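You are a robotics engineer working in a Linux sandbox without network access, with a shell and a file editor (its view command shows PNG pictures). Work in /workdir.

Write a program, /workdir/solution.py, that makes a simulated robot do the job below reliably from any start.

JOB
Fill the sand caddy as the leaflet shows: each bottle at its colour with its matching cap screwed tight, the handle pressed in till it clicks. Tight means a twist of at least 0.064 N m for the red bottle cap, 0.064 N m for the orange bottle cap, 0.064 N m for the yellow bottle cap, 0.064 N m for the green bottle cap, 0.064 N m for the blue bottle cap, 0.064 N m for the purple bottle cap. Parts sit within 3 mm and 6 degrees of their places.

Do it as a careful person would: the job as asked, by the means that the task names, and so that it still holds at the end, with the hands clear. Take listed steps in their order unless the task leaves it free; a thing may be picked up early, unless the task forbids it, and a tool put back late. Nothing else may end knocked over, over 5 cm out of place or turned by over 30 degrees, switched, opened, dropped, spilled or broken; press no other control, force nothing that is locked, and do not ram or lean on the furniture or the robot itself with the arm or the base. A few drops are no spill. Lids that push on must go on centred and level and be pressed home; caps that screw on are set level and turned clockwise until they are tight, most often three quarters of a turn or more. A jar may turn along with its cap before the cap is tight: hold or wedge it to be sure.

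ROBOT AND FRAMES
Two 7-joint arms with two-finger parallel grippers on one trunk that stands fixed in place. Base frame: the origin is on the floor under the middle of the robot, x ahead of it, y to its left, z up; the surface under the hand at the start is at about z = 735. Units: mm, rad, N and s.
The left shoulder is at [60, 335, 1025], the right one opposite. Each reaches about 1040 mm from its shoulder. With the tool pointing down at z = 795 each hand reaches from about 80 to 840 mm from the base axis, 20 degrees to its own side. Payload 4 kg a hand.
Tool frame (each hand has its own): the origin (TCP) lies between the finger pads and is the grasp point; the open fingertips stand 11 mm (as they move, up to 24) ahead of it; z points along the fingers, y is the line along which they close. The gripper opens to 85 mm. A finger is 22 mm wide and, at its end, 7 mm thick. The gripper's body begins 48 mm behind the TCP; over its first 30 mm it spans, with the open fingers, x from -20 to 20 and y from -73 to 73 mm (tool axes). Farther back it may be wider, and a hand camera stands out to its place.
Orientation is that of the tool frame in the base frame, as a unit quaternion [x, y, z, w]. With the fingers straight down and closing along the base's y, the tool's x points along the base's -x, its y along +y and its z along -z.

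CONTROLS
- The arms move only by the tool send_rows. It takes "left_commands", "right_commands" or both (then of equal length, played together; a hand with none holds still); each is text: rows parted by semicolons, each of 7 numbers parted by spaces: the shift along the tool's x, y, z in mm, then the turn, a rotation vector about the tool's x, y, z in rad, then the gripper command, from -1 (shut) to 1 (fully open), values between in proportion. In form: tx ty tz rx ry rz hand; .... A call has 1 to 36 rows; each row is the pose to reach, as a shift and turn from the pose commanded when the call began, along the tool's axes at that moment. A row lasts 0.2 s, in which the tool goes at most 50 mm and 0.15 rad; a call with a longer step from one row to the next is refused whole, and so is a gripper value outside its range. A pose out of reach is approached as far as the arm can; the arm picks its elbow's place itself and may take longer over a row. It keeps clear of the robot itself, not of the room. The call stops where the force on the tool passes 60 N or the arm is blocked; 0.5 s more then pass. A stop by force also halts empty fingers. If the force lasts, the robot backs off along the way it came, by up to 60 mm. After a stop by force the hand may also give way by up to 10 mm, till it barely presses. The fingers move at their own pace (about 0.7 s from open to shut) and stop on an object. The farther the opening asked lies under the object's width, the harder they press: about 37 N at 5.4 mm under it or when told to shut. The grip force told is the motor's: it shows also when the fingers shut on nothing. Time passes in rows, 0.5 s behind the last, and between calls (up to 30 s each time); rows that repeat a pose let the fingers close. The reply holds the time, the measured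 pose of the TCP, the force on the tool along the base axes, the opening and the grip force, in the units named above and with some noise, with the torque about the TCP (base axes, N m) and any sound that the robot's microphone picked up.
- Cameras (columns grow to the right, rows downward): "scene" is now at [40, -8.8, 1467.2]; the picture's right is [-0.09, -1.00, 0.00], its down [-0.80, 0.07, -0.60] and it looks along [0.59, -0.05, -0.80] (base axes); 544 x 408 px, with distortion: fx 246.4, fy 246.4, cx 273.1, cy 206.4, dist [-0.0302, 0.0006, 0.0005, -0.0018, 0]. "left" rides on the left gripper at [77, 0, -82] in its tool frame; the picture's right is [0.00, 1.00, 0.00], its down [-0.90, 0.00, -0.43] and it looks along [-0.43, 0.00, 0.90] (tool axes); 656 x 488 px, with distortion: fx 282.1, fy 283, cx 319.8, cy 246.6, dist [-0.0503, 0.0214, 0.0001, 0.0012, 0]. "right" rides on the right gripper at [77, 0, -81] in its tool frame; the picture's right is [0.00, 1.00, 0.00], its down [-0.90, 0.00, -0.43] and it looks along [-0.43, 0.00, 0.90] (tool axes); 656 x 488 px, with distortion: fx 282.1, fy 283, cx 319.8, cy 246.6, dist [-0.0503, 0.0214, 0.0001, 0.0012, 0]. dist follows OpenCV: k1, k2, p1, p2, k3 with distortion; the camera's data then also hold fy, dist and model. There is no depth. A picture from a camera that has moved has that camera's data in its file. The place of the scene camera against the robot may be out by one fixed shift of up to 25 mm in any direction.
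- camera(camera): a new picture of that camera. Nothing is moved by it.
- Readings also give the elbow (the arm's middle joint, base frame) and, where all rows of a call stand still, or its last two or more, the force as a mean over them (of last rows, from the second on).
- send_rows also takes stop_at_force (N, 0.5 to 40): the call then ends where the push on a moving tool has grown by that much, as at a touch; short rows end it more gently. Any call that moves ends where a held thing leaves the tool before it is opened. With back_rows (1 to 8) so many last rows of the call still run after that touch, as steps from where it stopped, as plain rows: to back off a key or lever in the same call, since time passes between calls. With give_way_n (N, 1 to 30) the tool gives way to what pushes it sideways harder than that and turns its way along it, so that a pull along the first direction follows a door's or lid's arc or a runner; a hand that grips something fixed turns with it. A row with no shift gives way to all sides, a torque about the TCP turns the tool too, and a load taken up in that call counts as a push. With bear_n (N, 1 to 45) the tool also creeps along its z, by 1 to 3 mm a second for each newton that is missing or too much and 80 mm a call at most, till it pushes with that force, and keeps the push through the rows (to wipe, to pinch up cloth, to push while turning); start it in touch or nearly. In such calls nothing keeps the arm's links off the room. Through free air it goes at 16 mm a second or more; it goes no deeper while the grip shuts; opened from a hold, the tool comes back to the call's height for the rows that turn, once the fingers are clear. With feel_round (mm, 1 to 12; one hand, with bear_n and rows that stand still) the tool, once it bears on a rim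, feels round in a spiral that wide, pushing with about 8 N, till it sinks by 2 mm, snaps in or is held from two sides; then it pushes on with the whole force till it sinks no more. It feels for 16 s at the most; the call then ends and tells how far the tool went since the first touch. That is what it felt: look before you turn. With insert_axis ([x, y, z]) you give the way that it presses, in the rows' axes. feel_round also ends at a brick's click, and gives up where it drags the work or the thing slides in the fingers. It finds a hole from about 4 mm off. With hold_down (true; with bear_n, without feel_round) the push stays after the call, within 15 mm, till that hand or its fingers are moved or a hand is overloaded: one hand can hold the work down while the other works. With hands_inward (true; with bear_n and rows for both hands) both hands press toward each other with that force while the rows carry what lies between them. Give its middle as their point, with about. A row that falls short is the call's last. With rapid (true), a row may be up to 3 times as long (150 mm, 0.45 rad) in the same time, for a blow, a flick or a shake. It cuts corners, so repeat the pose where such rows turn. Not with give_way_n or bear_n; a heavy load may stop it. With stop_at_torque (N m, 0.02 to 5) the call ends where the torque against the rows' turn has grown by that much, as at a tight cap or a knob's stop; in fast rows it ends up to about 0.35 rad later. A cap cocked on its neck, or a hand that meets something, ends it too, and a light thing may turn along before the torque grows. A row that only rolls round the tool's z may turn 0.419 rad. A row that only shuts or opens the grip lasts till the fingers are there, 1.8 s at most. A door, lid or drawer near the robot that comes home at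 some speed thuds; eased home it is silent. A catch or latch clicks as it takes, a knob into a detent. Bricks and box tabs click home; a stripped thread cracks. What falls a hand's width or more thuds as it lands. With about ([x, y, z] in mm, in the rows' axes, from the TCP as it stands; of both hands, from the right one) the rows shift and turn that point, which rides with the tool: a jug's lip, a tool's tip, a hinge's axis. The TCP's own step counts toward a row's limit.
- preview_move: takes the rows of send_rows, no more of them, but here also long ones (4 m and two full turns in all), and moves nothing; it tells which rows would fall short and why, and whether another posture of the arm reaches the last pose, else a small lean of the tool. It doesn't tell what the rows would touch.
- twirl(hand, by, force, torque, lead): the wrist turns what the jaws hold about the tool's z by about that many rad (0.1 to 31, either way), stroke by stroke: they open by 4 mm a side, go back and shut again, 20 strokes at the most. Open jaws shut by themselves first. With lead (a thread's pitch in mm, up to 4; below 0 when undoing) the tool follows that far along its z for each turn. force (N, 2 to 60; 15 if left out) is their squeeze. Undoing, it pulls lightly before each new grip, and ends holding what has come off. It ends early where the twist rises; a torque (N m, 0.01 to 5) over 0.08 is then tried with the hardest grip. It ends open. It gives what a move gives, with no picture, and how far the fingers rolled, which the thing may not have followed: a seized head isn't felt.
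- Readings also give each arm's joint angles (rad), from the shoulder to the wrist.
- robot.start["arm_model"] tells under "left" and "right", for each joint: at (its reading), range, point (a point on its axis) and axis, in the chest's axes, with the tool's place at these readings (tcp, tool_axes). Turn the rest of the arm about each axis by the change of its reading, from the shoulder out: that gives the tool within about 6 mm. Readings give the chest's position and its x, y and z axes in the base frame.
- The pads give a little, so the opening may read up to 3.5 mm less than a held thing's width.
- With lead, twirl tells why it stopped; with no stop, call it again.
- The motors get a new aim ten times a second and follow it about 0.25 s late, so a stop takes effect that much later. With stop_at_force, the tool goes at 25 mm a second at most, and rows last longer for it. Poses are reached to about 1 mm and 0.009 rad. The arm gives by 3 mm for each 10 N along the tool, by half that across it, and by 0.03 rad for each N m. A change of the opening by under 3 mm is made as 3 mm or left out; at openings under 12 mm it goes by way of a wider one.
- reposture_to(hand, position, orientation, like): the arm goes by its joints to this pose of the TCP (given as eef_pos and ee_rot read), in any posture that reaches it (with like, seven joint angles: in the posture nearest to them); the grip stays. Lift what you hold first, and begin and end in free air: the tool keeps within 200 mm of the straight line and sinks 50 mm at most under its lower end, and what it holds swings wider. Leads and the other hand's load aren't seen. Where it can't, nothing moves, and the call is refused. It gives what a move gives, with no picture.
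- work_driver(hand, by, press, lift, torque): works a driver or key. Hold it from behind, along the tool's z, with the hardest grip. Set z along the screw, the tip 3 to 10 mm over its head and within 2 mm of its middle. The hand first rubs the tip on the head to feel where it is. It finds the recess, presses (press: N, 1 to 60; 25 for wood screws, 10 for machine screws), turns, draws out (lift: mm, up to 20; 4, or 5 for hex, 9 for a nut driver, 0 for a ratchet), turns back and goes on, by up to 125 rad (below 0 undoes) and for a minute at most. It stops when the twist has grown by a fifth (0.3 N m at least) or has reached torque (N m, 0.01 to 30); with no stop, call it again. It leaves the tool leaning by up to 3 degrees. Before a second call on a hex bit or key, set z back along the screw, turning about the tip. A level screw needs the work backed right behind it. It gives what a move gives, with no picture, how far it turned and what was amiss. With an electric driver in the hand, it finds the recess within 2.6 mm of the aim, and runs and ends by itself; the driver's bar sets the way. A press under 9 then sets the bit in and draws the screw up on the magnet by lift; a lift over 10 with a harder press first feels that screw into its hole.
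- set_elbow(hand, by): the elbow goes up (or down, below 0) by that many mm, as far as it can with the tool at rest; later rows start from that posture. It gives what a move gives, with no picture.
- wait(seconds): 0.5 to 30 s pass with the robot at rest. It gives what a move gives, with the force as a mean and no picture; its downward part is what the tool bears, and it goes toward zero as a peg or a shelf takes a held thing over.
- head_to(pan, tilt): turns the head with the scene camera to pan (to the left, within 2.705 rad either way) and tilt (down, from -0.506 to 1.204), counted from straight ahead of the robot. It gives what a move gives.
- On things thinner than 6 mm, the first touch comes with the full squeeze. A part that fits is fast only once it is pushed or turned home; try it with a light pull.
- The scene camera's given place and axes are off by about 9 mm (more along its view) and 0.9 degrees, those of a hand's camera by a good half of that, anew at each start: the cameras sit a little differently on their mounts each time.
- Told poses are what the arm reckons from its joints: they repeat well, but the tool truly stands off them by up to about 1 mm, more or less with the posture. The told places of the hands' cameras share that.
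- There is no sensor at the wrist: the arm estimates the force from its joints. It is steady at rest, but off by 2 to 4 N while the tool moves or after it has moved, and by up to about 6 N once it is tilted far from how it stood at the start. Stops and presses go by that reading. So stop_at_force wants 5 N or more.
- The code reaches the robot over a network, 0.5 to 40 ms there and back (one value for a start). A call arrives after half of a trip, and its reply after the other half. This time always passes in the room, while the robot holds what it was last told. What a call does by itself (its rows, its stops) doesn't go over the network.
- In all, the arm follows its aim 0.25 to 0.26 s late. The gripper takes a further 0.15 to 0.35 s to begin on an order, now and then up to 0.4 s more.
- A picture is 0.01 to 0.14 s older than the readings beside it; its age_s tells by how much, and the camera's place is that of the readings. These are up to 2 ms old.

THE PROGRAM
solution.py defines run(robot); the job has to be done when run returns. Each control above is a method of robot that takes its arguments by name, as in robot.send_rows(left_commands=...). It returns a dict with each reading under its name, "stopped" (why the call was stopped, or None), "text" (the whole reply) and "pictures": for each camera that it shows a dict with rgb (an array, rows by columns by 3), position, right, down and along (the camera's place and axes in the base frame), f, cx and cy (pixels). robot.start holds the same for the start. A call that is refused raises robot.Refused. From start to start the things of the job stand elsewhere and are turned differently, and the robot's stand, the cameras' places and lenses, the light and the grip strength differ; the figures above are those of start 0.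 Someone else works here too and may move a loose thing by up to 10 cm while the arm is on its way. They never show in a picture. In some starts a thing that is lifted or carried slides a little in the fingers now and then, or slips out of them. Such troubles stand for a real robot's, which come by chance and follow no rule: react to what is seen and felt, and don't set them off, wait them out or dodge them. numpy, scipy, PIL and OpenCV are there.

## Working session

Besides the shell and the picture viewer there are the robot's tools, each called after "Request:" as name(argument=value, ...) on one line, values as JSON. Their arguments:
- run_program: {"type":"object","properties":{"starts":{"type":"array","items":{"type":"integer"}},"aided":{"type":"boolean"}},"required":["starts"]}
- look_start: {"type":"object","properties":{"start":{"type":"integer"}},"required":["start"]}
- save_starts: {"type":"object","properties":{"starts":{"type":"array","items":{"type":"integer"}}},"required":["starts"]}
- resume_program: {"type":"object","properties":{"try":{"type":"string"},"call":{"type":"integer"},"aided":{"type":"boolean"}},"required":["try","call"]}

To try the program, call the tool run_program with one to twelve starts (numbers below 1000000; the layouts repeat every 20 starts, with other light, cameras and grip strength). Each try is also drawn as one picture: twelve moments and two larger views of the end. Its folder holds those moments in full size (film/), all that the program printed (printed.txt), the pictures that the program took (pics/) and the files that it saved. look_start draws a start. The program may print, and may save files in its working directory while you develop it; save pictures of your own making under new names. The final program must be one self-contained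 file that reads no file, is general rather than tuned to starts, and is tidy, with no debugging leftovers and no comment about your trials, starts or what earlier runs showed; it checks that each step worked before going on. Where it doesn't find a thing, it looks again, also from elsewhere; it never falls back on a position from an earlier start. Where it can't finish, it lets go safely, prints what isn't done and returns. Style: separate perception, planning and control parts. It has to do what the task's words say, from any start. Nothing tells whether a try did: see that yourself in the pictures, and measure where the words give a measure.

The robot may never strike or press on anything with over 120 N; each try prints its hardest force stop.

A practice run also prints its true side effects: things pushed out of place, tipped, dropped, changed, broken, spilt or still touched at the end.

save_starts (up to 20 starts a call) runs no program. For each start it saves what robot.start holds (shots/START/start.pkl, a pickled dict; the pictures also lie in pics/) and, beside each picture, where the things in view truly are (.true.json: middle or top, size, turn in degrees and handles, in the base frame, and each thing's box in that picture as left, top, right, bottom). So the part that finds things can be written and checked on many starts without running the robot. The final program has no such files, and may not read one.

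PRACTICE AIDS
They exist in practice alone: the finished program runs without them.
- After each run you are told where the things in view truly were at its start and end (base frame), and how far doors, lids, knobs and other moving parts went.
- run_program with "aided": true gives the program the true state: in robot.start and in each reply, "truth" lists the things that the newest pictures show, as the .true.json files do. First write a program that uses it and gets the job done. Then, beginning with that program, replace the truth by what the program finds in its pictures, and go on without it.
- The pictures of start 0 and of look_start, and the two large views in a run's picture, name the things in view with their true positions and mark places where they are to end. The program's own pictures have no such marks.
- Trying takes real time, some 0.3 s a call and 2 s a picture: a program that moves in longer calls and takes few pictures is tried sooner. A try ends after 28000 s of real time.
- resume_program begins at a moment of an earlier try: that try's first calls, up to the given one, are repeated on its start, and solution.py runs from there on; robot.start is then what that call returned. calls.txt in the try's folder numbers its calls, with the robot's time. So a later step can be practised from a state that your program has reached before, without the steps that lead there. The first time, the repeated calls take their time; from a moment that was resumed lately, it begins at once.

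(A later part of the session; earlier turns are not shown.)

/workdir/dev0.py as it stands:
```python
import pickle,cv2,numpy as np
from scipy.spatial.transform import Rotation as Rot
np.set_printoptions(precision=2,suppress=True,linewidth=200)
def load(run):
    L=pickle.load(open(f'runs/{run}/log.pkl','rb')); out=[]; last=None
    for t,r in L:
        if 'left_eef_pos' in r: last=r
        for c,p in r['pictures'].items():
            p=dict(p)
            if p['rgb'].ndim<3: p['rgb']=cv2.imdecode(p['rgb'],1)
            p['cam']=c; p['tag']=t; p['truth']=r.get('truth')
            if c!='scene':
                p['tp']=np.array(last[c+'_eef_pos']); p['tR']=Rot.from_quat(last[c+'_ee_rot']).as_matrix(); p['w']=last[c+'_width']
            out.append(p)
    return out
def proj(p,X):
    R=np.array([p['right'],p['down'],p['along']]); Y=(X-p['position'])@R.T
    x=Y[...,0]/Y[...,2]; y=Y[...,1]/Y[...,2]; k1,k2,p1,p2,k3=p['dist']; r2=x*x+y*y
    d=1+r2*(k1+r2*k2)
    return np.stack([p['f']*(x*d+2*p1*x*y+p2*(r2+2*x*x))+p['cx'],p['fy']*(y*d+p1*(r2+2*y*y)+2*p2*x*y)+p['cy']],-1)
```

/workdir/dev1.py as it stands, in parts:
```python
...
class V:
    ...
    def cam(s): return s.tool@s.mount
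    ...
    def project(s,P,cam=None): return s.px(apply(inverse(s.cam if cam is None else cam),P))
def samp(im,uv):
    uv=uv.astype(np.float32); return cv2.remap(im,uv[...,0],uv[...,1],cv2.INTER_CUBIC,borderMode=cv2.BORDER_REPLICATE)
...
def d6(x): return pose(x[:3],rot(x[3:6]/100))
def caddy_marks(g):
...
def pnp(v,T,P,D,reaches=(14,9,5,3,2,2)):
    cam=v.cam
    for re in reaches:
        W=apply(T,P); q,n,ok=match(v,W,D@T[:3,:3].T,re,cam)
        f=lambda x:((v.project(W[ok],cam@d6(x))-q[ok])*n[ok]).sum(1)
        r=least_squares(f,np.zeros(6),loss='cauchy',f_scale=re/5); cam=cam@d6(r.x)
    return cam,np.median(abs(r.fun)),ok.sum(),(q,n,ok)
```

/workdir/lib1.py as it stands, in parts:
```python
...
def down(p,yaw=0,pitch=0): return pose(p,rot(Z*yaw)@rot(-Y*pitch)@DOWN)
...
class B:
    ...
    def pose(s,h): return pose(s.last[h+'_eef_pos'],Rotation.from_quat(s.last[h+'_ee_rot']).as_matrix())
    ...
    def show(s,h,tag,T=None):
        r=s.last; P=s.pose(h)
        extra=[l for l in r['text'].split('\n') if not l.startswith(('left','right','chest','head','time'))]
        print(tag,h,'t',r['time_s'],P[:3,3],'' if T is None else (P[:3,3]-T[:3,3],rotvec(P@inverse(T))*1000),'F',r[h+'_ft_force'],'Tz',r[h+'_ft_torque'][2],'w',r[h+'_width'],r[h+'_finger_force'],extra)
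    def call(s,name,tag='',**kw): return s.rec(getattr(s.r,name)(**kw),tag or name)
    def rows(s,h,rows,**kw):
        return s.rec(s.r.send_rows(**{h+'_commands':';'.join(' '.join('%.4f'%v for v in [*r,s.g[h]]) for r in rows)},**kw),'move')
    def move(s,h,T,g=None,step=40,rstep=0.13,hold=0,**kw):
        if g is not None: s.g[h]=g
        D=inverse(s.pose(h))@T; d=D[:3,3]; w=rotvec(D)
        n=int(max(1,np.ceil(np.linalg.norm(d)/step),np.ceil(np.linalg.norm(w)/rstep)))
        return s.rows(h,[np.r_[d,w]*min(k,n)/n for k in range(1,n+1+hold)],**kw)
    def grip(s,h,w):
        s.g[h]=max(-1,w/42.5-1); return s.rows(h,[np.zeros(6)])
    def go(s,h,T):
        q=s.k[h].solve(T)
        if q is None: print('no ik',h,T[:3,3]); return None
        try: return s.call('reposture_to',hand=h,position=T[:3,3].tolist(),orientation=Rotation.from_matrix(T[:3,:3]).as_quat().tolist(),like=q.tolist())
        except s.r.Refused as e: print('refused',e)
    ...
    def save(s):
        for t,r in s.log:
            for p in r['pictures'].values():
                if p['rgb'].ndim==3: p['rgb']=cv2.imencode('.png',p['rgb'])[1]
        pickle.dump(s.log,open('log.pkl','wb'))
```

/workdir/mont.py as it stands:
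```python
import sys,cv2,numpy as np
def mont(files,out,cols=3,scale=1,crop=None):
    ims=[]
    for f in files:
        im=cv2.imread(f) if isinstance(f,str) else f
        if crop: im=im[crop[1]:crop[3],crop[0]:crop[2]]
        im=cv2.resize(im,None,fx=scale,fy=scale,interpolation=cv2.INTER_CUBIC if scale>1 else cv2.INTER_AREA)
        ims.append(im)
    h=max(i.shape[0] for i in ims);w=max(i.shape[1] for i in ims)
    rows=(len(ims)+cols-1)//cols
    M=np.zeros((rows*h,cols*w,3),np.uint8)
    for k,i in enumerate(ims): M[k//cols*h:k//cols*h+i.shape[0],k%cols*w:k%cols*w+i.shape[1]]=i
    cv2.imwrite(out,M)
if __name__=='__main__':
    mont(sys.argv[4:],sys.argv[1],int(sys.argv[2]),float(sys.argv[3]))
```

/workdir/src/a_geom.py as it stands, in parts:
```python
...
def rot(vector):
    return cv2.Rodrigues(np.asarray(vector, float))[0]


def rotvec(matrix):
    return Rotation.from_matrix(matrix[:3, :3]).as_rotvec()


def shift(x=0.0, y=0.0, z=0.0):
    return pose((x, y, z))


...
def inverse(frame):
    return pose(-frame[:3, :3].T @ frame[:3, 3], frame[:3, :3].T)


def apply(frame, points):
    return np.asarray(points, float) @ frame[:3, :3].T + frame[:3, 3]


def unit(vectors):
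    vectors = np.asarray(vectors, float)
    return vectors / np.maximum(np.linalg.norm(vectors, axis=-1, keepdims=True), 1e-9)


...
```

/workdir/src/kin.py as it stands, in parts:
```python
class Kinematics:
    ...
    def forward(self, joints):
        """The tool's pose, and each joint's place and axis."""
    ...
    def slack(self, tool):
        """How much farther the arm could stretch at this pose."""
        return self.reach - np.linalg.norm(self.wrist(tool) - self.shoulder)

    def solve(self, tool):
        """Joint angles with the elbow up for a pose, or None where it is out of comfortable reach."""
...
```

```bash
cd /workdir; head -c 900 runs/006_start0/printed.txt; python3 - <<'E'
from dev0 import *
from mont import mont
V=load('006_start0')
g=[cv2.rotate(p['rgb'][...,::-1],cv2.ROTATE_180) for p in V if p['tag']=='cam geo']
print(len(g))
mont([g[i] for i in (0,1,2,3,5,7,8,10,13,15,16,17)],'v/a.png',4,1,(88,60,568,420))
E
```

```text
park left t 5.0 [299.5 450.  999.9] (array([-0.5,  0. , -0.1]), array([ 1.27, -2.53,  2.52])) F [0.3, 0.2, 0.8] Tz 0.23 w 85.3 0.0 []
[-0.382, -0.042, 0.082, 2.059, 0.003, 1.122, 1.103] [-0.47 -0.04  0.    2.05  0.    1.12  1.11]
park right t 16.7 [ 299.6 -449.9 1000.1] (array([-0.4,  0.1,  0.1]), array([ 2.54, -1.25, -4.79])) F [0.7, 0.0, 1.3] Tz -0.07 w 85.3 0.1 []
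[-0.459, -0.037, 0.014, 2.054, -0.005, 1.126, 1.129] [-0.47 -0.04  0.    2.05  0.    1.12  1.13]
time_s: 16.7
left_eef_pos: [299.8, 449.9, 999.9]
left_ee_rot: [0.949, -0.315, 0.0, -0.001]
left_ft_force: [-0.2, 0.7, 1.7]
left_ft_torque: [0.01, 0.05, 0.11]
left_width: 85.3
left_finger_force: 0.2
left_joint angles: [-0.382, -0.04, 0.082, 2.058, 0.003, 1.122, 1.103]
left_elbow: [42.9, 328.8, 1444.9]
right_eef_pos: [299.6, -449.9, 1000.1]
right_ee_rot: [0.947, 0.321, 0.001, -0.001]
right_ft_force: [0.7, 0.0, 1.3]
right_ft_torque:18
```

View /workdir/v/a.png

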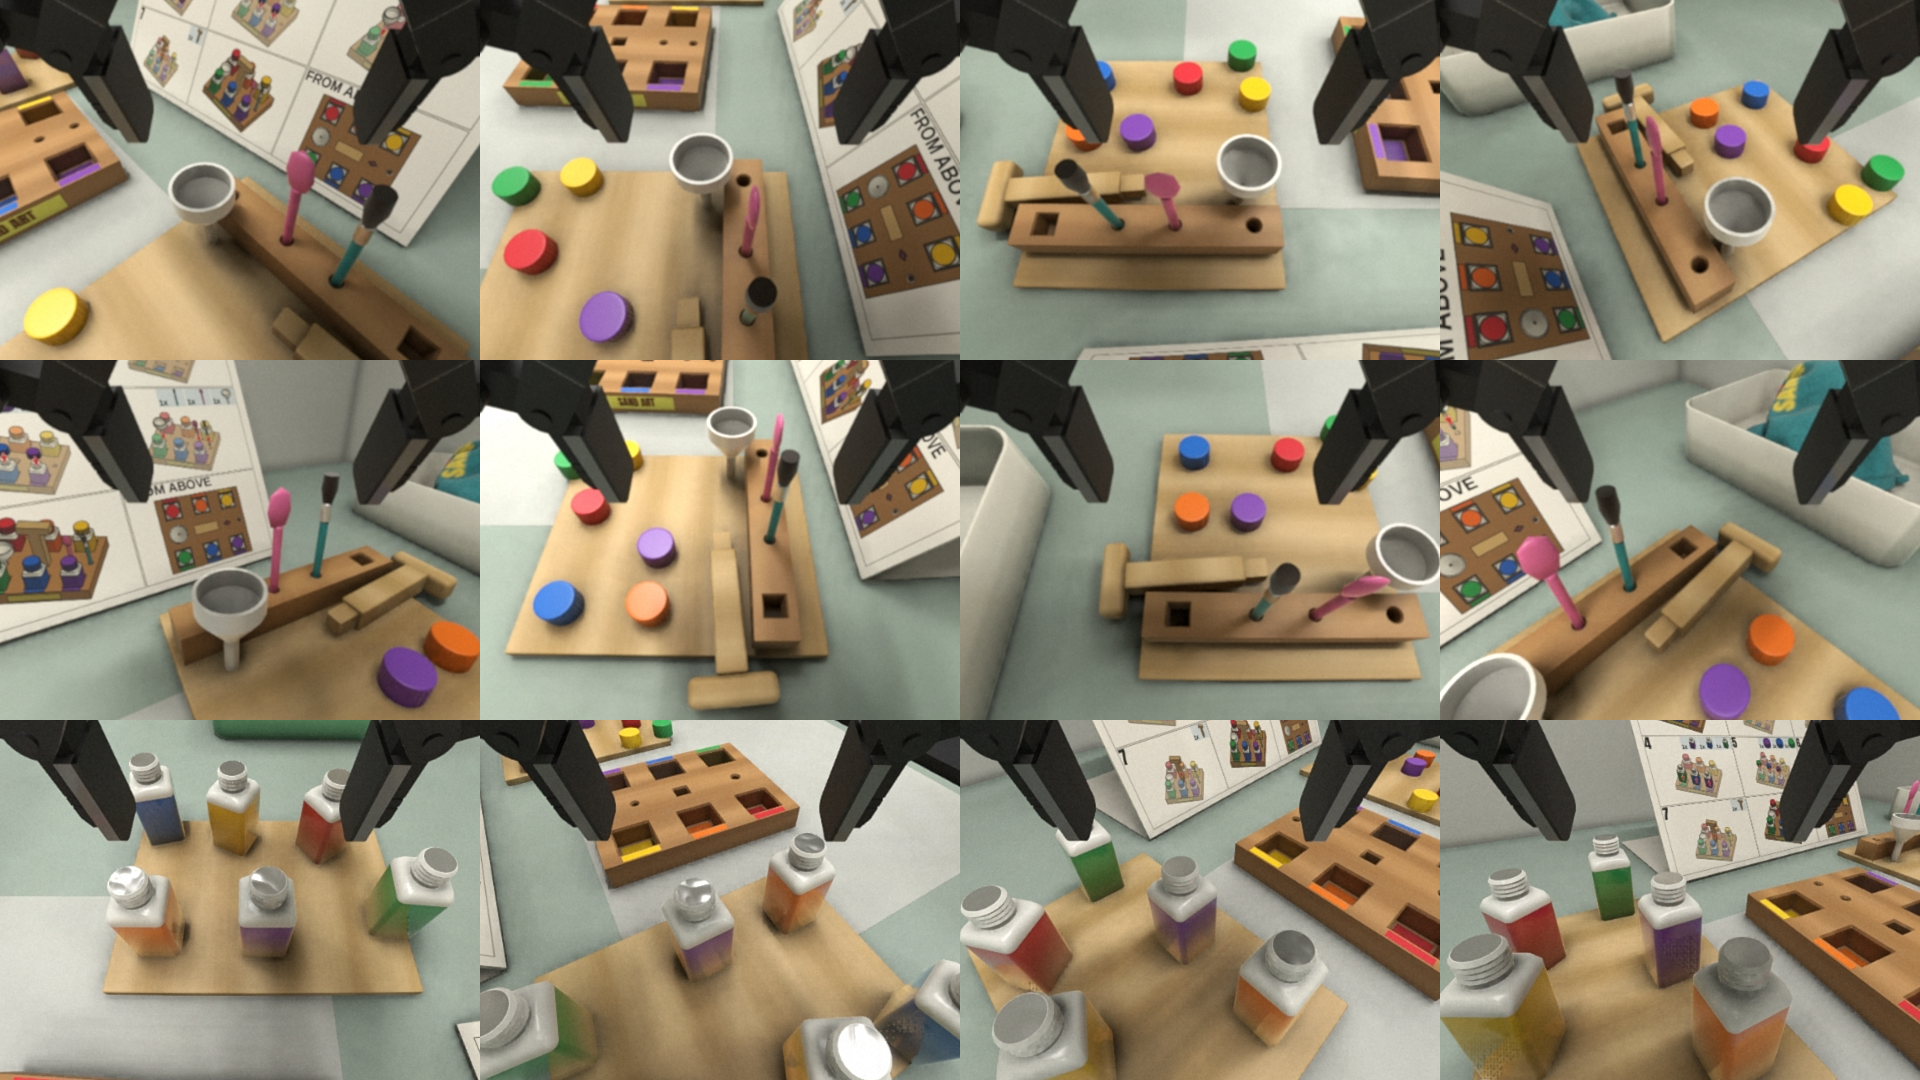

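```bash
cd /workdir; cat >> dev1.py <<'E'
G0=np.array([66,52,19,17,72.5,79.5,-66,6.1,8.6,52,86,4.9,100,81])
def calib(vs,T):
    P,D=caddy_marks(G0); ms=[pnp(v,T,P,D)[3] for v in vs]; M0=vs[0].mount
    def f(x):
        W=apply(T@d6([x[6],x[7],0,0,0,x[8]]*np.ones(6)),P)
        return np.concatenate([((v.project(W[ok],v.tool@M0@d6(x[:6]))-q[ok])*n[ok]).sum(1) for v,(q,n,ok) in zip(vs,ms)])
    r=least_squares(f,np.zeros(9),loss='cauchy',f_scale=0.5)
    return M0@d6(r.x[:6]),r.x[6:],np.median(abs(r.fun))
def rect(v,o,u,w,ur,wr,s=6,step=10):
    gu,gw=np.meshgrid(np.arange(ur[0]*s,ur[1]*s)/s,np.arange(wr[1]*s,wr[0]*s,-1)/s)
    im=samp(v.rgb,v.project(o+gu[...,None]*u+gw[...,None]*w))[...,::-1].copy()
    ov=im.copy()
    for k in range(-200,201,step):
        x=int((k-ur[0])*s); y=int((wr[1]-k)*s)
        cv2.line(ov,(x,0),(x,5000),(255,0,0)); cv2.line(ov,(0,y),(5000,y),(255,0,0))
    im=cv2.addWeighted(im,0.75,ov,0.25,0)
    for k in range(-200,201,step):
        x=int((k-ur[0])*s); y=int((wr[1]-k)*s)
        cv2.putText(im,str(k),(x-8,12),0,0.35,(0,0,255)); cv2.putText(im,str(k),(2,y+4),0,0.35,(0,0,255))
    return im
E
python3 - <<'E'
exec(open('dev1.py').read())
from mont import mont
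T=pose((532,-5,735),rot(Z*np.radians(-3)))
vs=[V(p) for p in load('006_start0')]; M={}
for h in('left','right'):
    M[h],d,e=calib([v for v in vs if v.p['cam']==h and v.p['tag']=='cam cal'],T)
    print(h,M[h][:3,3],np.degrees(rotvec(M[h]@inverse(vs[0].mount))),d,e)
pickle.dump(M,open('M0.pkl','wb'))
g=[v for v in vs if v.p['tag']=='cam geo']; o=[V(p) for p in load('004_start0')]
for v in g+o: v.mount=M[v.p['cam']]
print([t for v in g for t in v.p['truth'] if 'handle' in t['name']][:1])
def side(v,c,ur,wr,u=None):
    c=np.array(c,float)
    if u is None: u=unit(np.cross(c-v.cam[:3,3],Z))
    return rect(v,c,u,Z,ur,wr)
ims=[side(o[9],(641,-202,744),(-28,28),(-10,110)),side(o[9],(670,-250,747),(-28,28),(-10,110),-Y),side(o[9],(670,-290,747),(-28,28),(-10,110)),side(o[8],(670,-290,747),(-28,28),(-10,110)),side(g[17],(595-17,173,744),(-28,28),(-10,110),-Y),side(g[17],(595,173,744),(-28,28),(-10,110))]
mont(ims,'v/a.png',6,1)
a=np.radians(5)
mont([rect(o[7],np.array([638,-339,764.]),np.array([np.sin(a),-np.cos(a),0]),np.array([np.cos(a),np.sin(a),0]),(-75,75),(-35,35)),rect(g[8],np.array([670,-290,769.]),-Y,X,(-120,110),(-35,35),s=4)],'v/b.png',2,1)
E
```

```text
left [ 77.41  -6.59 -77.96] [ 0.01  0.06 -1.7 ] [0.82 0.89 2.9 ] 0.22571959907549352
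right [ 71.06  11.49 -84.39] [ 0.28 -0.41  6.79] [  0.06  -1.09 -12.51] 0.2862107120890578
[]
```

View /workdir/v/a.png

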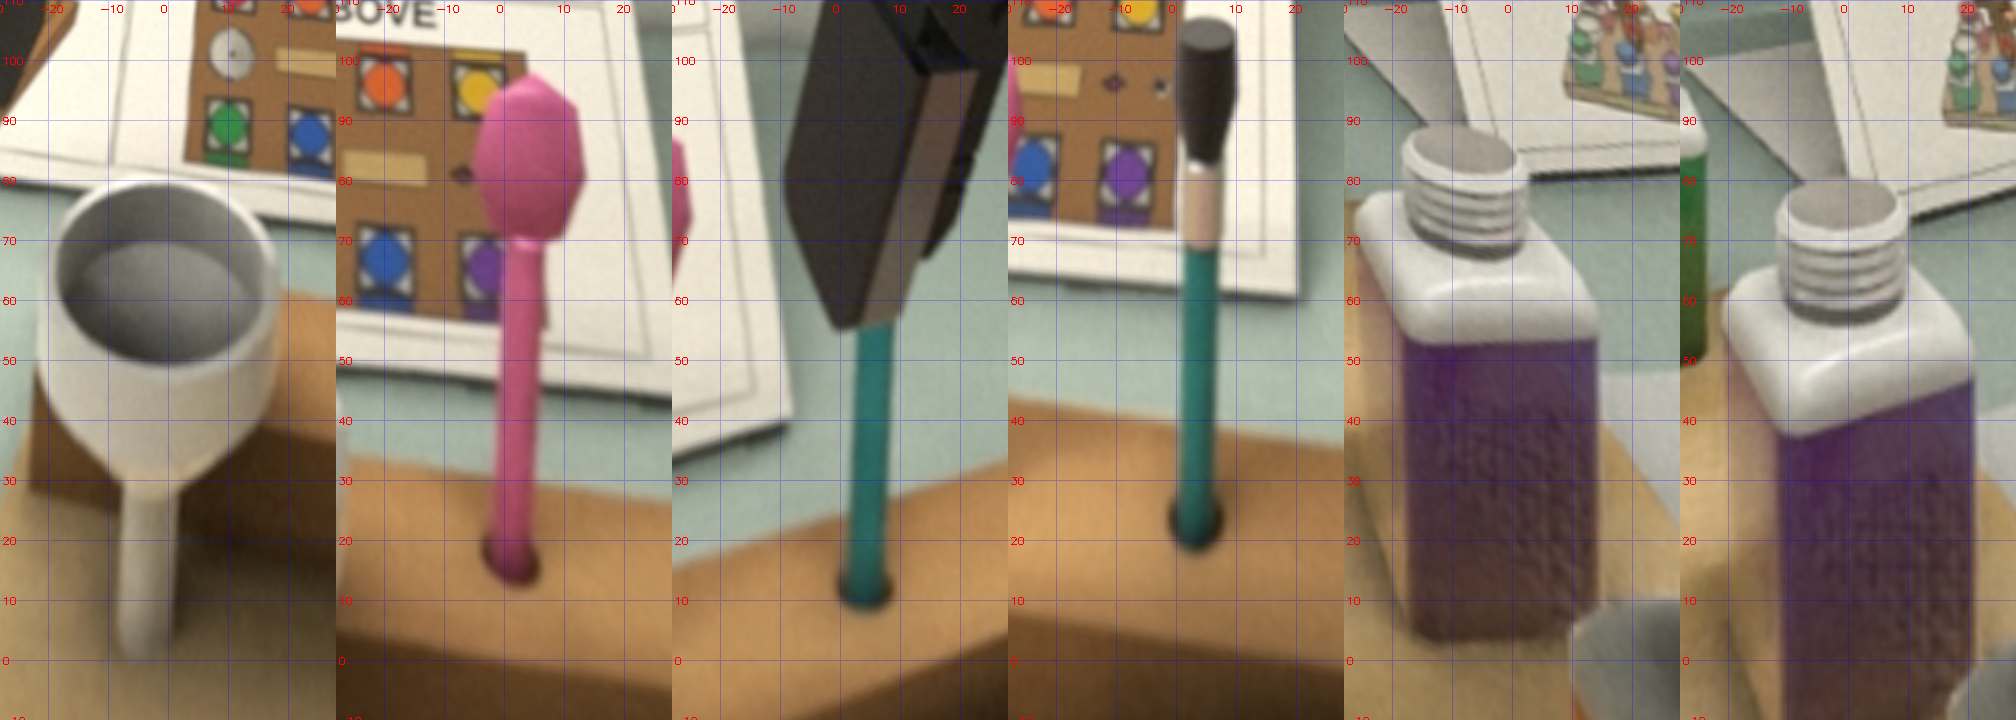

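View /workdir/v/b.png

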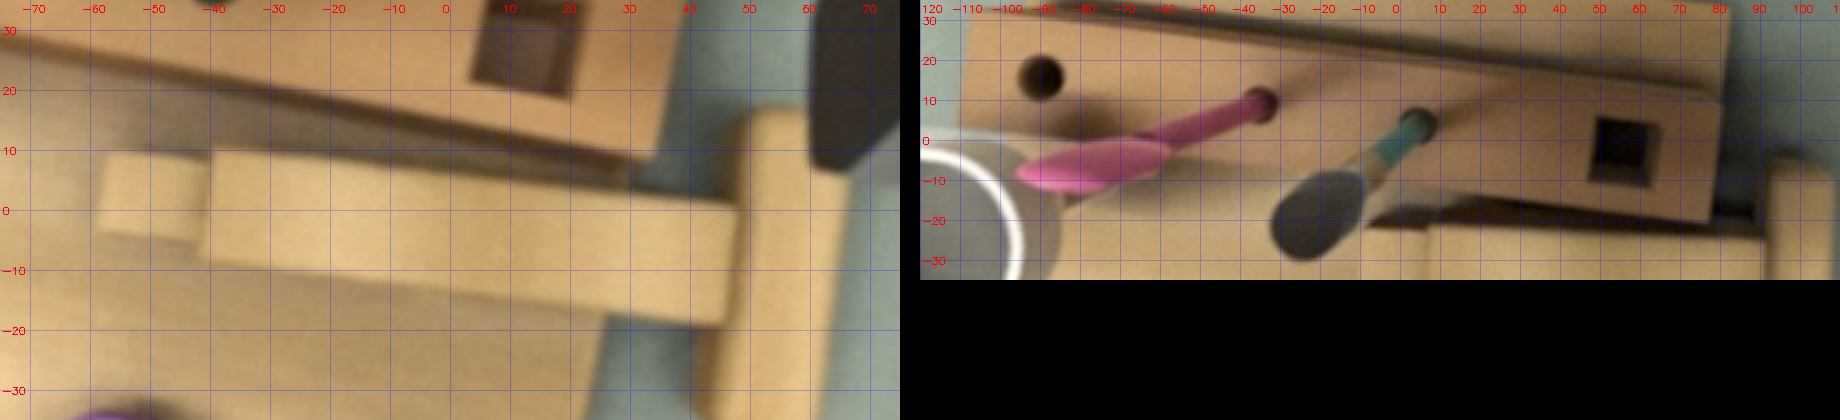

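```bash
cd /workdir; python3 - <<'E'
s=open('lib1.py').read()
s=s.replace("""        D=inverse(s.pose(h))@T; d=D[:3,3]; w=rotvec(D)""","""        D=inverse(s.cmd[h])@T; d=D[:3,3]; w=rotvec(D)""")
s=s.replace("""        return s.rows(h,[np.r_[d,w]*min(k,n)/n for k in range(1,n+1+hold)],**kw)""","""        r=s.rows(h,[np.r_[d,w]*min(k,n)/n for k in range(1,n+1+hold)],**kw)
        s.cmd[h]=s.pose(h) if r['stopped'] or 'bear_n' in kw else T
        return r""")
s=s.replace("""        s.T={t""","""        s.cmd={h:s.pose(h) for h in s.g}
        s.T={t""")
s=s.replace("""        try: return s.call""","""        s.cmd[h]=T
        try: return s.call""")
s+='''
    def tr(s,n,cam='scene'):
        if cam: s.cam(cam)
        t=s.T[n]; print('  truth',n,t['centre'],t['yaw'],t['tilt'],t['foot_top_z']); return np.array(t['centre']),np.radians(t['yaw'])
    def best(s,h,p,yaws):
        c=[(abs(q[6]),y) for y in yaws for q in [s.k[h].solve(down(p,y))] if q is not None]
        return min(c)[1]
'''
open('lib1.py','w').write(s)
E
cat > e1.py <<'E'
def run(robot):
  b=B(robot)
  try:
    park={'left':down([300,450,1000],2.5),'right':down([300,-450,1000],3.8)}
    for h in park: b.go(h,park[h])
    c,a=b.tr('sand caddy'); C=pose([c[0],c[1],735],rot(Z*a))
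    h='left'
    p=apply(C,[-33,52,28+12]); y=b.best(h,p,[a+np.pi/2,a-np.pi/2])
    b.grip(h,42); b.go(h,down(p+[0,0,100],y)); b.move(h,down(p,y),stop_at_force=8); b.show(h,'web',down(p,y))
    b.grip(h,0); b.show(h,'shut')
    b.move(h,down(p+[-110,0,0],y),step=10); b.show(h,'slid')
    b.grip(h,42); b.move(h,down(p+[-110,0,120],y)); b.cam(h)
    b.go(h,park[h])
    c,a=b.tr('sand caddy'); C=pose([c[0],c[1],735],rot(Z*a))
    for col,i in (('red',-1),('orange',0)):
        h='left'
        p,ab=b.tr(col+' sand bottle',None); p[2]=744+62
        y=b.best(h,p,[ab+k*np.pi/2 for k in range(4)])
        b.grip(h,48); b.go(h,down(p+[0,0,110],y)); b.move(h,down(p+[0,0,50],y)); b.cam(h,'pre'); b.move(h,down(p,y),stop_at_force=8); b.show(h,'at',down(p,y))
        b.grip(h,0); b.show(h,'shut')
        b.move(h,down(p+[0,0,110],y)); b.show(h,'lifted')
        q=apply(C,[66*i,52,28+62]); y=b.best(h,q,[a,a+np.pi])
        b.go(h,down(q+[0,0,90],y)); b.move(h,down(q+[0,0,6],y)); b.show(h,'hover',down(q+[0,0,6],y)); b.cam(h,'hover')
        b.move(h,down(q+[0,0,-30],y),step=5,stop_at_force=7); b.show(h,'in')
        b.grip(h,46); b.show(h,'open'); b.move(h,down(q+[0,0,100],y)); b.cam(h,'placed'); b.go(h,park[h])
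        pb,_=b.tr(col+' sand bottle'); b.tr('sand caddy',None)
        h='right'
        p,_=b.tr(col+' bottle cap',None); p[2]=744+27
        y=b.best(h,p,np.arange(6))
        b.grip(h,44); b.go(h,down(p+[0,0,110],y)); b.move(h,down(p+[0,0,40],y)); b.cam(h,'pre'); b.move(h,down(p,y),stop_at_force=8); b.show(h,'at',down(p,y))
        b.grip(h,0); b.show(h,'shut')
        b.move(h,down(p+[0,0,110],y)); b.show(h,'lifted')
        q=apply(C,[66*i,52,0]); q[2]=pb[2]+38+27
        y=b.best(h,q,np.arange(6))
        b.go(h,down(q+[0,0,50],y)); b.move(h,down(q+[0,0,4],y)); b.show(h,'hover',down(q+[0,0,4],y)); b.cam(h,'hover')
        b.move(h,down(q+[0,0,-20],y),step=3,stop_at_force=6); b.show(h,'on'); b.tr(col+' bottle cap',h)
        for k in range(3):
            b.call('twirl',hand=h,by=(3,6,6)[k],force=15,lead=3,**({'torque':0.1} if i==0 else {})); b.show(h,'twirl'); b.tr(col+' bottle cap',h); b.tr('sand caddy',None);b.tr(col+' sand bottle',None)
        b.cmd[h]=b.pose(h); b.g[h]=0
        b.move(h,shift(z=80)@b.pose(h)); b.cam(h,'placed'); b.go(h,park[h])
  finally: b.save()
E
cat src/a_geom.py src/kin.py lib1.py e1.py > solution.py
```

```text
(no output)
```

Request:
run_program(starts=[0], aided=true)

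```text
start 0: the program ran to its end; ended at 242 s after 87 calls; force stops 0; side effects: none; picture: runs/007_start0/film.png
truly, at the start (base frame, mm): sand caddy middle [532.0, -5.0, 749.0], turned -3.0 degrees; red sand bottle middle [650.0, 264.0, 782.0], turned 33.0 degrees; orange sand bottle middle [517.0, 173.0, 782.0], turned -90.0 degrees; yellow sand bottle middle [572.0, 273.0, 782.0], turned -28.0 degrees; green sand bottle middle [696.0, 188.0, 782.0], turned -5.0 degrees; blue sand bottle middle [504.0, 284.0, 782.0], turned 14.0 degrees; purple sand bottle middle [595.0, 173.0, 782.0], turned -90.0 degrees; white sand funnel middle [641.0, -202.0, 776.0], turned 167.0 degrees; pink sand spoon middle [670.0, -250.0, 797.0], turned -90.0 degrees; teal sand brush middle [670.0, -290.0, 799.0], turned -90.0 degrees; red bottle cap middle [516.0, -247.0, 753.0], turned -86.0 degrees; orange bottle cap middle [581.0, -336.0, 753.0], turned -90.0 degrees; yellow bottle cap middle [536.0, -183.0, 753.0], turned -48.0 degrees; green bottle cap middle [483.0, -192.0, 753.0], turned 83.0 degrees; blue bottle cap middle [515.0, -336.0, 753.0], turned -90.0 degrees; purple bottle cap middle [581.0, -289.0, 753.0], turned 119.0 degrees
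truly, at the end (base frame, mm): sand caddy middle [365.0, -33.0, 749.0], turned -45.0 degrees; red sand bottle middle [356.0, 51.0, 780.0], turned -46.0 degrees; orange sand bottle middle [483.0, 70.0, 752.0], turned -76.0 degrees; yellow sand bottle middle [572.0, 273.0, 782.0], turned -28.0 degrees; green sand bottle middle [696.0, 188.0, 782.0], turned -5.0 degrees; blue sand bottle middle [504.0, 284.0, 782.0], turned 14.0 degrees; purple sand bottle middle [595.0, 173.0, 782.0], turned -90.0 degrees; white sand funnel middle [641.0, -202.0, 776.0], turned 167.0 degrees; pink sand spoon middle [670.0, -250.0, 797.0], turned -90.0 degrees; teal sand brush middle [670.0, -290.0, 799.0], turned -90.0 degrees; red bottle cap middle [356.0, 51.0, 812.0], turned -70.0 degrees; orange bottle cap middle [422.0, 58.0, 744.0], turned 29.0 degrees; yellow bottle cap middle [536.0, -183.0, 753.0], turned -48.0 degrees; green bottle cap middle [483.0, -192.0, 753.0], turned 83.0 degrees; blue bottle cap middle [515.0, -336.0, 753.0], turned -90.0 degrees; purple bottle cap middle [581.0, -288.0, 753.0], turned 119.0 degrees
]  F [1.4, 1.4, 1.5] Tz 0.13 w 33.9 36.8 ["stopped in row 4 (left hand): the force on the tool changed by as much as was asked; the commanded pose now lies on the row's line, as far along as the tool got"]
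open left t 192.0 [423.8  47.7 825. ]  F [1.5, 1.1, 1.0] Tz 0.14 w 46.1 0.0 []
  truth orange sand bottle [459.0, 67.0, 752.0] -72.0 90 [735.0, 769.0]
  truth sand caddy [365.0, -33.0, 749.0] -45.0 0 [735.0, 763.0]
  truth orange bottle cap [581.0, -336.0, 753.0] -90.0 0 [744.0, 762.0]
at right t 207.8 [ 581.1 -336.7  777.6] (array([ 0.1, -0.7,  6.6]), array([ 0.14,  2.  , -2.59])) F [-0.6, 0.9, 0.6] Tz 0.03 w 45.2 0.0 ["stopped in row 1 (right hand): the force on the tool changed by as much as was asked; the commanded pose now lies on the row's line, as far along as the tool got"]
shut right t 209.2 [ 581.  -336.   778.4]  F [-0.7, 1.2, 1.9] Tz -0.03 w 28.7 36.8 []
lifted right t 210.3 [ 580.4 -335.1  881.8]  F [0.5, -0.7, -0.6] Tz -0.03 w 28.7 36.4 []
hover right t 214.1 [423.8  48.  820.7] (array([ 0.08,  0.07, -0.3 ]), array([-2.8 , -3.48, -2.67])) F [0.3, -0.2, 1.3] Tz 0.12 w 28.7 37.0 []
on right t 216.4 [423.9  48.1 803.5]  F [-0.1, -0.1, 0.6] Tz 0.12 w 28.7 36.7 ["stopped in row 8 (right hand): the force on the tool changed by as much as was asked; the commanded pose now lies on the row's line, as far along as the tool got"]
  truth orange bottle cap [424.0, 48.0, 778.0] -33.0 0 [769.0, 787.0]
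twirl right t 225.3 [423.3  48.4 802.3]  F [-0.4, -0.1, 0.5] Tz 0.03 w 42.3 0.1 ['fingers rolled: 3.002', 'strokes: 2']
  truth orange bottle cap [419.0, 46.0, 771.0] 145.0 48 [750.0, 792.0]
  truth sand caddy [365.0, -33.0, 749.0] -45.0 0 [735.0, 763.0]
  truth orange sand bottle [459.0, 67.0, 752.0] -73.0 90 [735.0, 769.0]
twirl right t 227.9 [423.4  48.6 802.1]  F [-0.2, 0.3, 1.1] Tz -0.01 w 0.0 27.6 ['fingers rolled: 0.0', 'strokes: 0', 'stopped: the jaws are shut, and hold nothing']
  truth orange bottle cap [422.0, 58.0, 744.0] 29.0 180 [735.0, 753.0]
  truth sand caddy [365.0, -33.0, 749.0] -45.0 0 [735.0, 763.0]
  truth orange sand bottle [483.0, 70.0, 752.0] -76.0 90 [735.0, 769.0]
twirl right t 230.0 [423.4  48.6 802.1]  F [-0.2, 0.2, 1.0] Tz -0.01 w 0.0 27.7 ['fingers rolled: 0.0', 'strokes: 0', 'stopped: the jaws are shut, and hold nothing']
  truth orange bottle cap [422.0, 58.0, 744.0] 29.0 180 [735.0, 753.0]
  truth sand caddy [365.0, -33.0, 749.0] -45.0 0 [735.0, 763.0]
  truth orange sand bottle [483.0, 70.0, 752.0] -76.0 90 [735.0, 769.0]
```

```bash
cd /workdir; head -n 42 $(ls -d runs/* | tail -1)/printed.txt | sed 's/array//g' | cut -c1-330
```

```text
  truth sand caddy [532.0, -5.0, 749.0] -3.0 0 [735.0, 763.0]
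web left t 26.3 [501.5  48.9 774.7] (([-0.27,  0.24, -0.3 ]), ([ 1.3 , -4.28,  0.  ])) F [-0.6, 0.7, 1.4] Tz 0.29 w 42.3 0.0 []
shut left t 28.0 [501.6  49.1 774.9]  F [-1.3, 1.5, 1.4] Tz 0.23 w 30.4 36.9 []
slid left t 30.7 [391.5  48.8 774.9]  F [0.3, 1.6, 1.9] Tz 0.04 w 30.4 36.8 []
  truth sand caddy [421.0, -4.0, 749.0] -3.0 0 [735.0, 763.0]
  truth red sand bottle [650.0, 264.0, 782.0] 33.0 0 [744.0, 819.0]
at left t 47.2 [649.8 264.2 805.3] (([-0.2,  0.2, -0.7]), ([ 1.35,  2.49, -2.05])) F [-0.6, 1.2, 3.1] Tz 0.43 w 48.1 0.0 []
shut left t 48.3 [650.  264.1 806. ]  F [0.1, 1.0, 2.0] Tz 0.42 w 33.9 36.5 []
lifted left t 49.5 [649.7 264.3 916.6]  F [0.9, 1.8, -0.1] Tz 0.12 w 33.9 36.8 []
hover left t 53.1 [357.9  51.4 830.4] (([ 0.09,  0.02, -0.6 ]), ([0.  , 0.  , 0.37])) F [0.3, 0.2, 0.4] Tz 0.3 w 33.9 36.5 []
in left t 55.3 [358.   51.4 804.1]  F [0.5, -0.2, 2.0] Tz 0.06 w 33.9 36.5 ["stopped in row 8 (left hand): the force on the tool changed by as much as was asked; the commanded pose now lies on the row's line, as far along as the tool got"]
open left t 56.4 [358.   51.4 804. ]  F [0.4, -0.1, 1.8] Tz 0.03 w 46.1 0.1 []
  truth red sand bottle [358.0, 51.0, 780.0] -3.0 0 [742.0, 817.0]
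  truth sand caddy [421.0, -4.0, 749.0] -3.0 0 [735.0, 763.0]
  truth red bottle cap [516.0, -247.0, 753.0] -86.0 0 [744.0, 762.0]
at right t 73.5 [ 515.8 -247.2  771.5] (([-0.2, -0.2,  0.5]), ([-1.85,  2.14,  1.54])) F [0.0, 0.1, -0.4] Tz 0.24 w 44.1 0.0 []
shut right t 74.6 [ 515.9 -247.2  771.5]  F [-0.1, 0.2, -0.4] Tz 0.24 w 28.1 36.7 []
lifted right t 75.7 [ 515.7 -247.2  881.5]  F [-0.2, 0.6, -0.4] Tz -0.05 w 28.1 36.5 []
hover right t 79.2 [357.9  51.3 848.8] (([ 0.09, -0.08, -0.2 ]), ([ 3.64,  1.66, -2.67])) F [0.4, 0.0, 1.6] Tz 0.14 w 28.1 37.4 []
on right t 81.2 [357.7  51.8 836.9]  F [0.4, 0.3, 0.7] Tz 0.16 w 28.1 36.7 ["stopped in row 7 (right hand): the force on the tool changed by as much as was asked; the commanded pose now lies on the row's line, as far along as the tool got"]
  truth red bottle cap [358.0, 51.0, 819.0] -28.0 0 [809.0, 828.0]
twirl right t 90.3 [356.4  51.5 835.6]  F [0.3, 0.1, 0.2] Tz 0.01 w 42.3 0.1 ['fingers rolled: 3.002', 'strokes: 2']
  truth red bottle cap [357.0, 52.0, 817.0] 160.0 0 [808.0, 826.0]
  truth sand caddy [421.0, -4.0, 749.0] -3.0 0 [735.0, 763.0]
  truth red sand bottle [357.0, 52.0, 780.0] -3.0 0 [742.0, 817.0]
twirl right t 122.8 [355.6  51.8 833.4]  F [-0.2, 0.9, 0.9] Tz -0.15 w 42.3 0.1 ['fingers rolled: 6.004', 'strokes: 3']
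  truth red bottle cap [357.0, 51.0, 814.0] 177.0 0 [805.0, 823.0]
  truth sand caddy [420.0, -4.0, 749.0] -3.0 0 [735.0, 763.0]
  truth red sand bottle [357.0, 51.0, 780.0] -3.0 0 [742.0, 817.0]
twirl right t 167.1 [356.1  50.8 832.1]  F [-0.2, -0.3, 0.9] Tz -0.09 w 42.3 0.1 ['fingers rolled: 4.346', 'strokes: 5', 'stopped: it turns too hard, or the strokes slip, at about 0.49 N m']
  truth red bottle cap [356.0, 51.0, 812.0] -70.0 0 [803.0, 821.0]
  truth sand caddy [365.0, -33.0, 749.0] -45.0 0 [735.0, 763.0]
  truth red sand bottle [356.0, 51.0, 780.0] -46.0 0 [742.0, 817.0]
  truth orange sand bottle [517.0, 173.0, 782.0] -90.0 0 [744.0, 819.0]
at left t 184.0 [517.2 173.  806. ] (([0.2, 0. , 0. ]), ([ 2., -0., -2.])) F [0.3, 1.3, 2.1] Tz 0.26 w 49.3 0.1 []
shut left t 185.6 [517.  173.1 805.9]  F [-0.3, 1.4, 2.0] Tz 0.23 w 33.9 36.5 []
lifted left t 186.9 [516.8 173.1 916.8]  F [0.0, 1.4, 0.1] Tz 0.06 w 33.9 36.6 []
hover left t 189.5 [423.5  47.9 831.4] (([-0.22, -0.03,  0.4 ]), ([-1.95,  2.05,  0.37])) F [0.0, 0.0, 1.2] Tz 0.15 w 33.9 36.5 []
in left t 190.9 [423.9  47.8 825.1]  F [1.4, 1.4, 1.5] Tz 0.13 w 33.9 36.8 ["stopped in row 4 (left hand): the force on the tool changed by as much as was asked; the commanded pose now lies on the row's line, as far along as the tool got"]
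open left t 192.0 [423.8  47.7 825. ]  F [1.5, 1.1, 1.0] Tz 0.14 w 46.1 0.0 []
  truth orange sand bottle [459.0, 67.0, 752.0] -72.0 90 [735.0, 769.0]
  truth sand caddy [365.0, -33.0, 749.0] -45.0 0 [735.0, 763.0]
```

```bash
cd /workdir; grep -n -B4 -A1 twirl runs/007_start0/calls.txt | head -8; cat > e1.py <<'E'
def run(robot):
  print([k for k in robot.start if not k.startswith(('left','right'))])
  if 'arm_model' not in robot.start: robot.start['arm_model']=pickle.load(open('/workdir/shots/0/start.pkl','rb'))['arm_model']
  b=B(robot); h='right'; b.g[h]=-1
  def st():
      b.cam(h); T=b.T
      print('    cap',T['red bottle cap']['centre'],T['red bottle cap']['yaw'],'bottle',T['red sand bottle']['yaw'],T['sand caddy']['yaw'],b.last['right_joint angles'][6])
  try:
    st()
    for k in range(3):
        b.call('twirl',hand=h,by=20,force=10,lead=3,torque=(0.08,0.12,0.2)[k]); b.show(h,'twirl'); st()
  finally: b.save()
E
cat src/a_geom.py src/kin.py lib1.py e1.py > solution.py
```

```text
38-38 79.2 s send_rows
39-39 79.2 s camera
40-40 81.2 s send_rows
41-41 81.2 s camera
42:42 90.3 s twirl
43-43 90.3 s camera
44:44 122.8 s twirl
45-45 122.8 s camera
```

Request:
resume_program(try="007_start0", call=40, aided=true)

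```text
start 0: the program ran to its end; ended at 162 s after 7 calls; force stops 0; side effects: none; picture: runs/008_start0/film.png
truly, at the start (base frame, mm): sand caddy middle [532.0, -5.0, 749.0], turned -3.0 degrees; red sand bottle middle [650.0, 264.0, 782.0], turned 33.0 degrees; orange sand bottle middle [517.0, 173.0, 782.0], turned -90.0 degrees; yellow sand bottle middle [572.0, 273.0, 782.0], turned -28.0 degrees; green sand bottle middle [696.0, 188.0, 782.0], turned -5.0 degrees; blue sand bottle middle [504.0, 284.0, 782.0], turned 14.0 degrees; purple sand bottle middle [595.0, 173.0, 782.0], turned -90.0 degrees; white sand funnel middle [641.0, -202.0, 776.0], turned 167.0 degrees; pink sand spoon middle [670.0, -250.0, 797.0], turned -90.0 degrees; teal sand brush middle [670.0, -290.0, 799.0], turned -90.0 degrees; red bottle cap middle [516.0, -247.0, 753.0], turned -86.0 degrees; orange bottle cap middle [581.0, -336.0, 753.0], turned -90.0 degrees; yellow bottle cap middle [536.0, -183.0, 753.0], turned -48.0 degrees; green bottle cap middle [483.0, -192.0, 753.0], turned 83.0 degrees; blue bottle cap middle [515.0, -336.0, 753.0], turned -90.0 degrees; purple bottle cap middle [581.0, -289.0, 753.0], turned 119.0 degrees
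truly, at the end (base frame, mm): sand caddy middle [400.0, -21.0, 749.0], turned -20.0 degrees; red sand bottle middle [357.0, 51.0, 780.0], turned -21.0 degrees; orange sand bottle middle [517.0, 173.0, 782.0], turned -90.0 degrees; yellow sand bottle middle [572.0, 273.0, 782.0], turned -27.0 degrees; green sand bottle middle [696.0, 188.0, 782.0], turned -5.0 degrees; blue sand bottle middle [504.0, 284.0, 782.0], turned 14.0 degrees; purple sand bottle middle [595.0, 173.0, 782.0], turned -90.0 degrees; white sand funnel middle [641.0, -202.0, 776.0], turned 167.0 degrees; pink sand spoon middle [670.0, -250.0, 797.0], turned -90.0 degrees; teal sand brush middle [670.0, -290.0, 799.0], turned -90.0 degrees; red bottle cap middle [357.0, 51.0, 812.0], turned -46.0 degrees; yellow bottle cap middle [536.0, -183.0, 753.0], turned -48.0 degrees; green bottle cap middle [483.0, -192.0, 753.0], turned 83.0 degrees; purple bottle cap middle [581.0, -289.0, 753.0], turned 119.0 degrees; carrying handle middle [638.0, -339.0, 754.0], turned 5.0 degrees; bottle board middle [595.0, 215.0, 739.0], turned -90.0 degrees
['stopped', 'text', 'time_s', 'chest position', 'chest axes', 'head pan, tilt', 'stopped in row 7 (right hand)', 'truth', 'pictures', 'arm_model']
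    cap [358.0, 51.0, 819.0] -28.0 bottle -3.0 -3.0 -0.035
twirl right t 138.3 [356.5  51.6 831.7]  F [-0.8, -0.5, 0.6] Tz -0.16 w 42.3 0.0 ['fingers rolled: 12.252', 'strokes: 6', 'stopped: the twist at the wrist rose to the torque asked for']
    cap [357.0, 51.0, 812.0] -26.0 bottle -1.0 -3.0 -1.817
twirl right t 150.3 [356.   51.8 832. ]  F [-0.5, 0.3, 0.3] Tz -0.06 w 42.3 0.0 ['fingers rolled: 0.035', 'strokes: 2', 'stopped: the twist at the wrist rose to the torque asked for']
    cap [357.0, 51.0, 812.0] -36.0 bottle -11.0 -12.0 -1.963
twirl right t 162.4 [356.4  51.8 832. ]  F [0.6, 0.5, -0.4] Tz -0.03 w 42.3 0.1 ['fingers rolled: 0.035', 'strokes: 2', 'stopped: the twist at the wrist rose to the torque asked for']
    cap [357.0, 51.0, 812.0] -46.0 bottle -21.0 -20.0 -2.108
```

```bash
cd /workdir; cat > e1.py <<'E'
def travel(b,h,T):
    k=b.k[h]; q1=k.solve(T); q0=k.solve(b.cmd[h])
    if q1 is None: print('no ik',T[:3,3]); return False
    if q0 is None or abs(q0-b.last[h+'_joint angles']).max()>1.0: return b.go(h,T)
    dense=[k.forward(q0+(q1-q0)*f)[0] for f in np.linspace(0,1,100)]
    dense[-1]=T
    P=[];prev=b.cmd[h]
    for i,D in enumerate(dense):
        E=inverse(prev)@dense[min(i+1,99)]
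        if i==99 or np.linalg.norm(E[:3,3])>47 or np.linalg.norm(rotvec(E))>0.14: P.append(D); prev=D
    for i in range(0,len(P),18):
        A=inverse(b.cmd[h]); r=b.rows(h,[np.r_[(A@D)[:3,3],rotvec(A@D)] for D in P[i:i+18]]); b.cmd[h]=P[i:i+18][-1]
        if r['stopped']: print(r['stopped']); b.cmd[h]=b.pose(h); return False
    e=np.linalg.norm(b.pose(h)[:3,3]-T[:3,3])
    if e>2: print('short',e,b.last[h+'_joint angles'],q1)
    return True
def lean_to_reach(k,T,slack=25):
    out=unit((T[:3,3]-k.shoulder)*[1,1,0]); ax=np.cross(out,Z)
    for a in np.arange(0,0.8,0.03):
        U=pose(T[:3,3],rot(ax*a)@T[:3,:3])
        if k.slack(U)>slack: break
    return U
def run(robot):
  b=B(robot)
  try:
    c=np.array(b.T['sand caddy']['centre']); sp=np.array(b.T['pink sand spoon']['centre'])
    park={'left':down([330,400,1020],3.14),'right':down([330,-400,1020],3.14)}
    for h in park: b.go(h,park[h])
    b.cam('scene')
    for h,sg in (('right',-1),('left',1)):
        k=b.k[h]
        def view(p,dy,tag,lean=(0,0)):
            p=np.array(p,float); az=np.arctan2(*(p-k.shoulder)[1::-1])
            T=down(p,az+np.pi+dy); T[:3,:3]=rot([*lean,0])@T[:3,:3]
            T=lean_to_reach(k,T)
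            if travel(b,h,T): b.cam(h,tag)
        view([430,sg*170,1060],sg*1.3,'high',(0,-0.3))
        view([450,0,1060],sg*2.0,'high',(0,-0.3))
        c2=c-unit((c-k.shoulder)*[1,1,0])*max(0,np.linalg.norm((c-k.shoulder)[:2])-640)*0.6
        for dy,o,z in ((2.2,(-40,40),900),(0.7,(-10,-50),930),(-0.7,(-50,-30),900),(-2.2,(0,40),920)):
            view([c2[0]+o[0],c2[1]+sg*o[1],z],sg*dy,'cal')
        m=np.array([sp[0]-80,sp[1]+250+(220 if h=='left' else -270),0])
        for dy,o in ((-2.2,(20,-30)),(-0.7,(-40,50)),(0.7,(20,30)),(2.2,(-20,-50))):
            view(m+[o[0],sg*o[1],945],sg*dy,'survey')
        travel(b,h,park[h])
  finally: b.save()
E
cat src/a_geom.py src/kin.py lib1.py e1.py > solution.py
```

```text
(no output)
```

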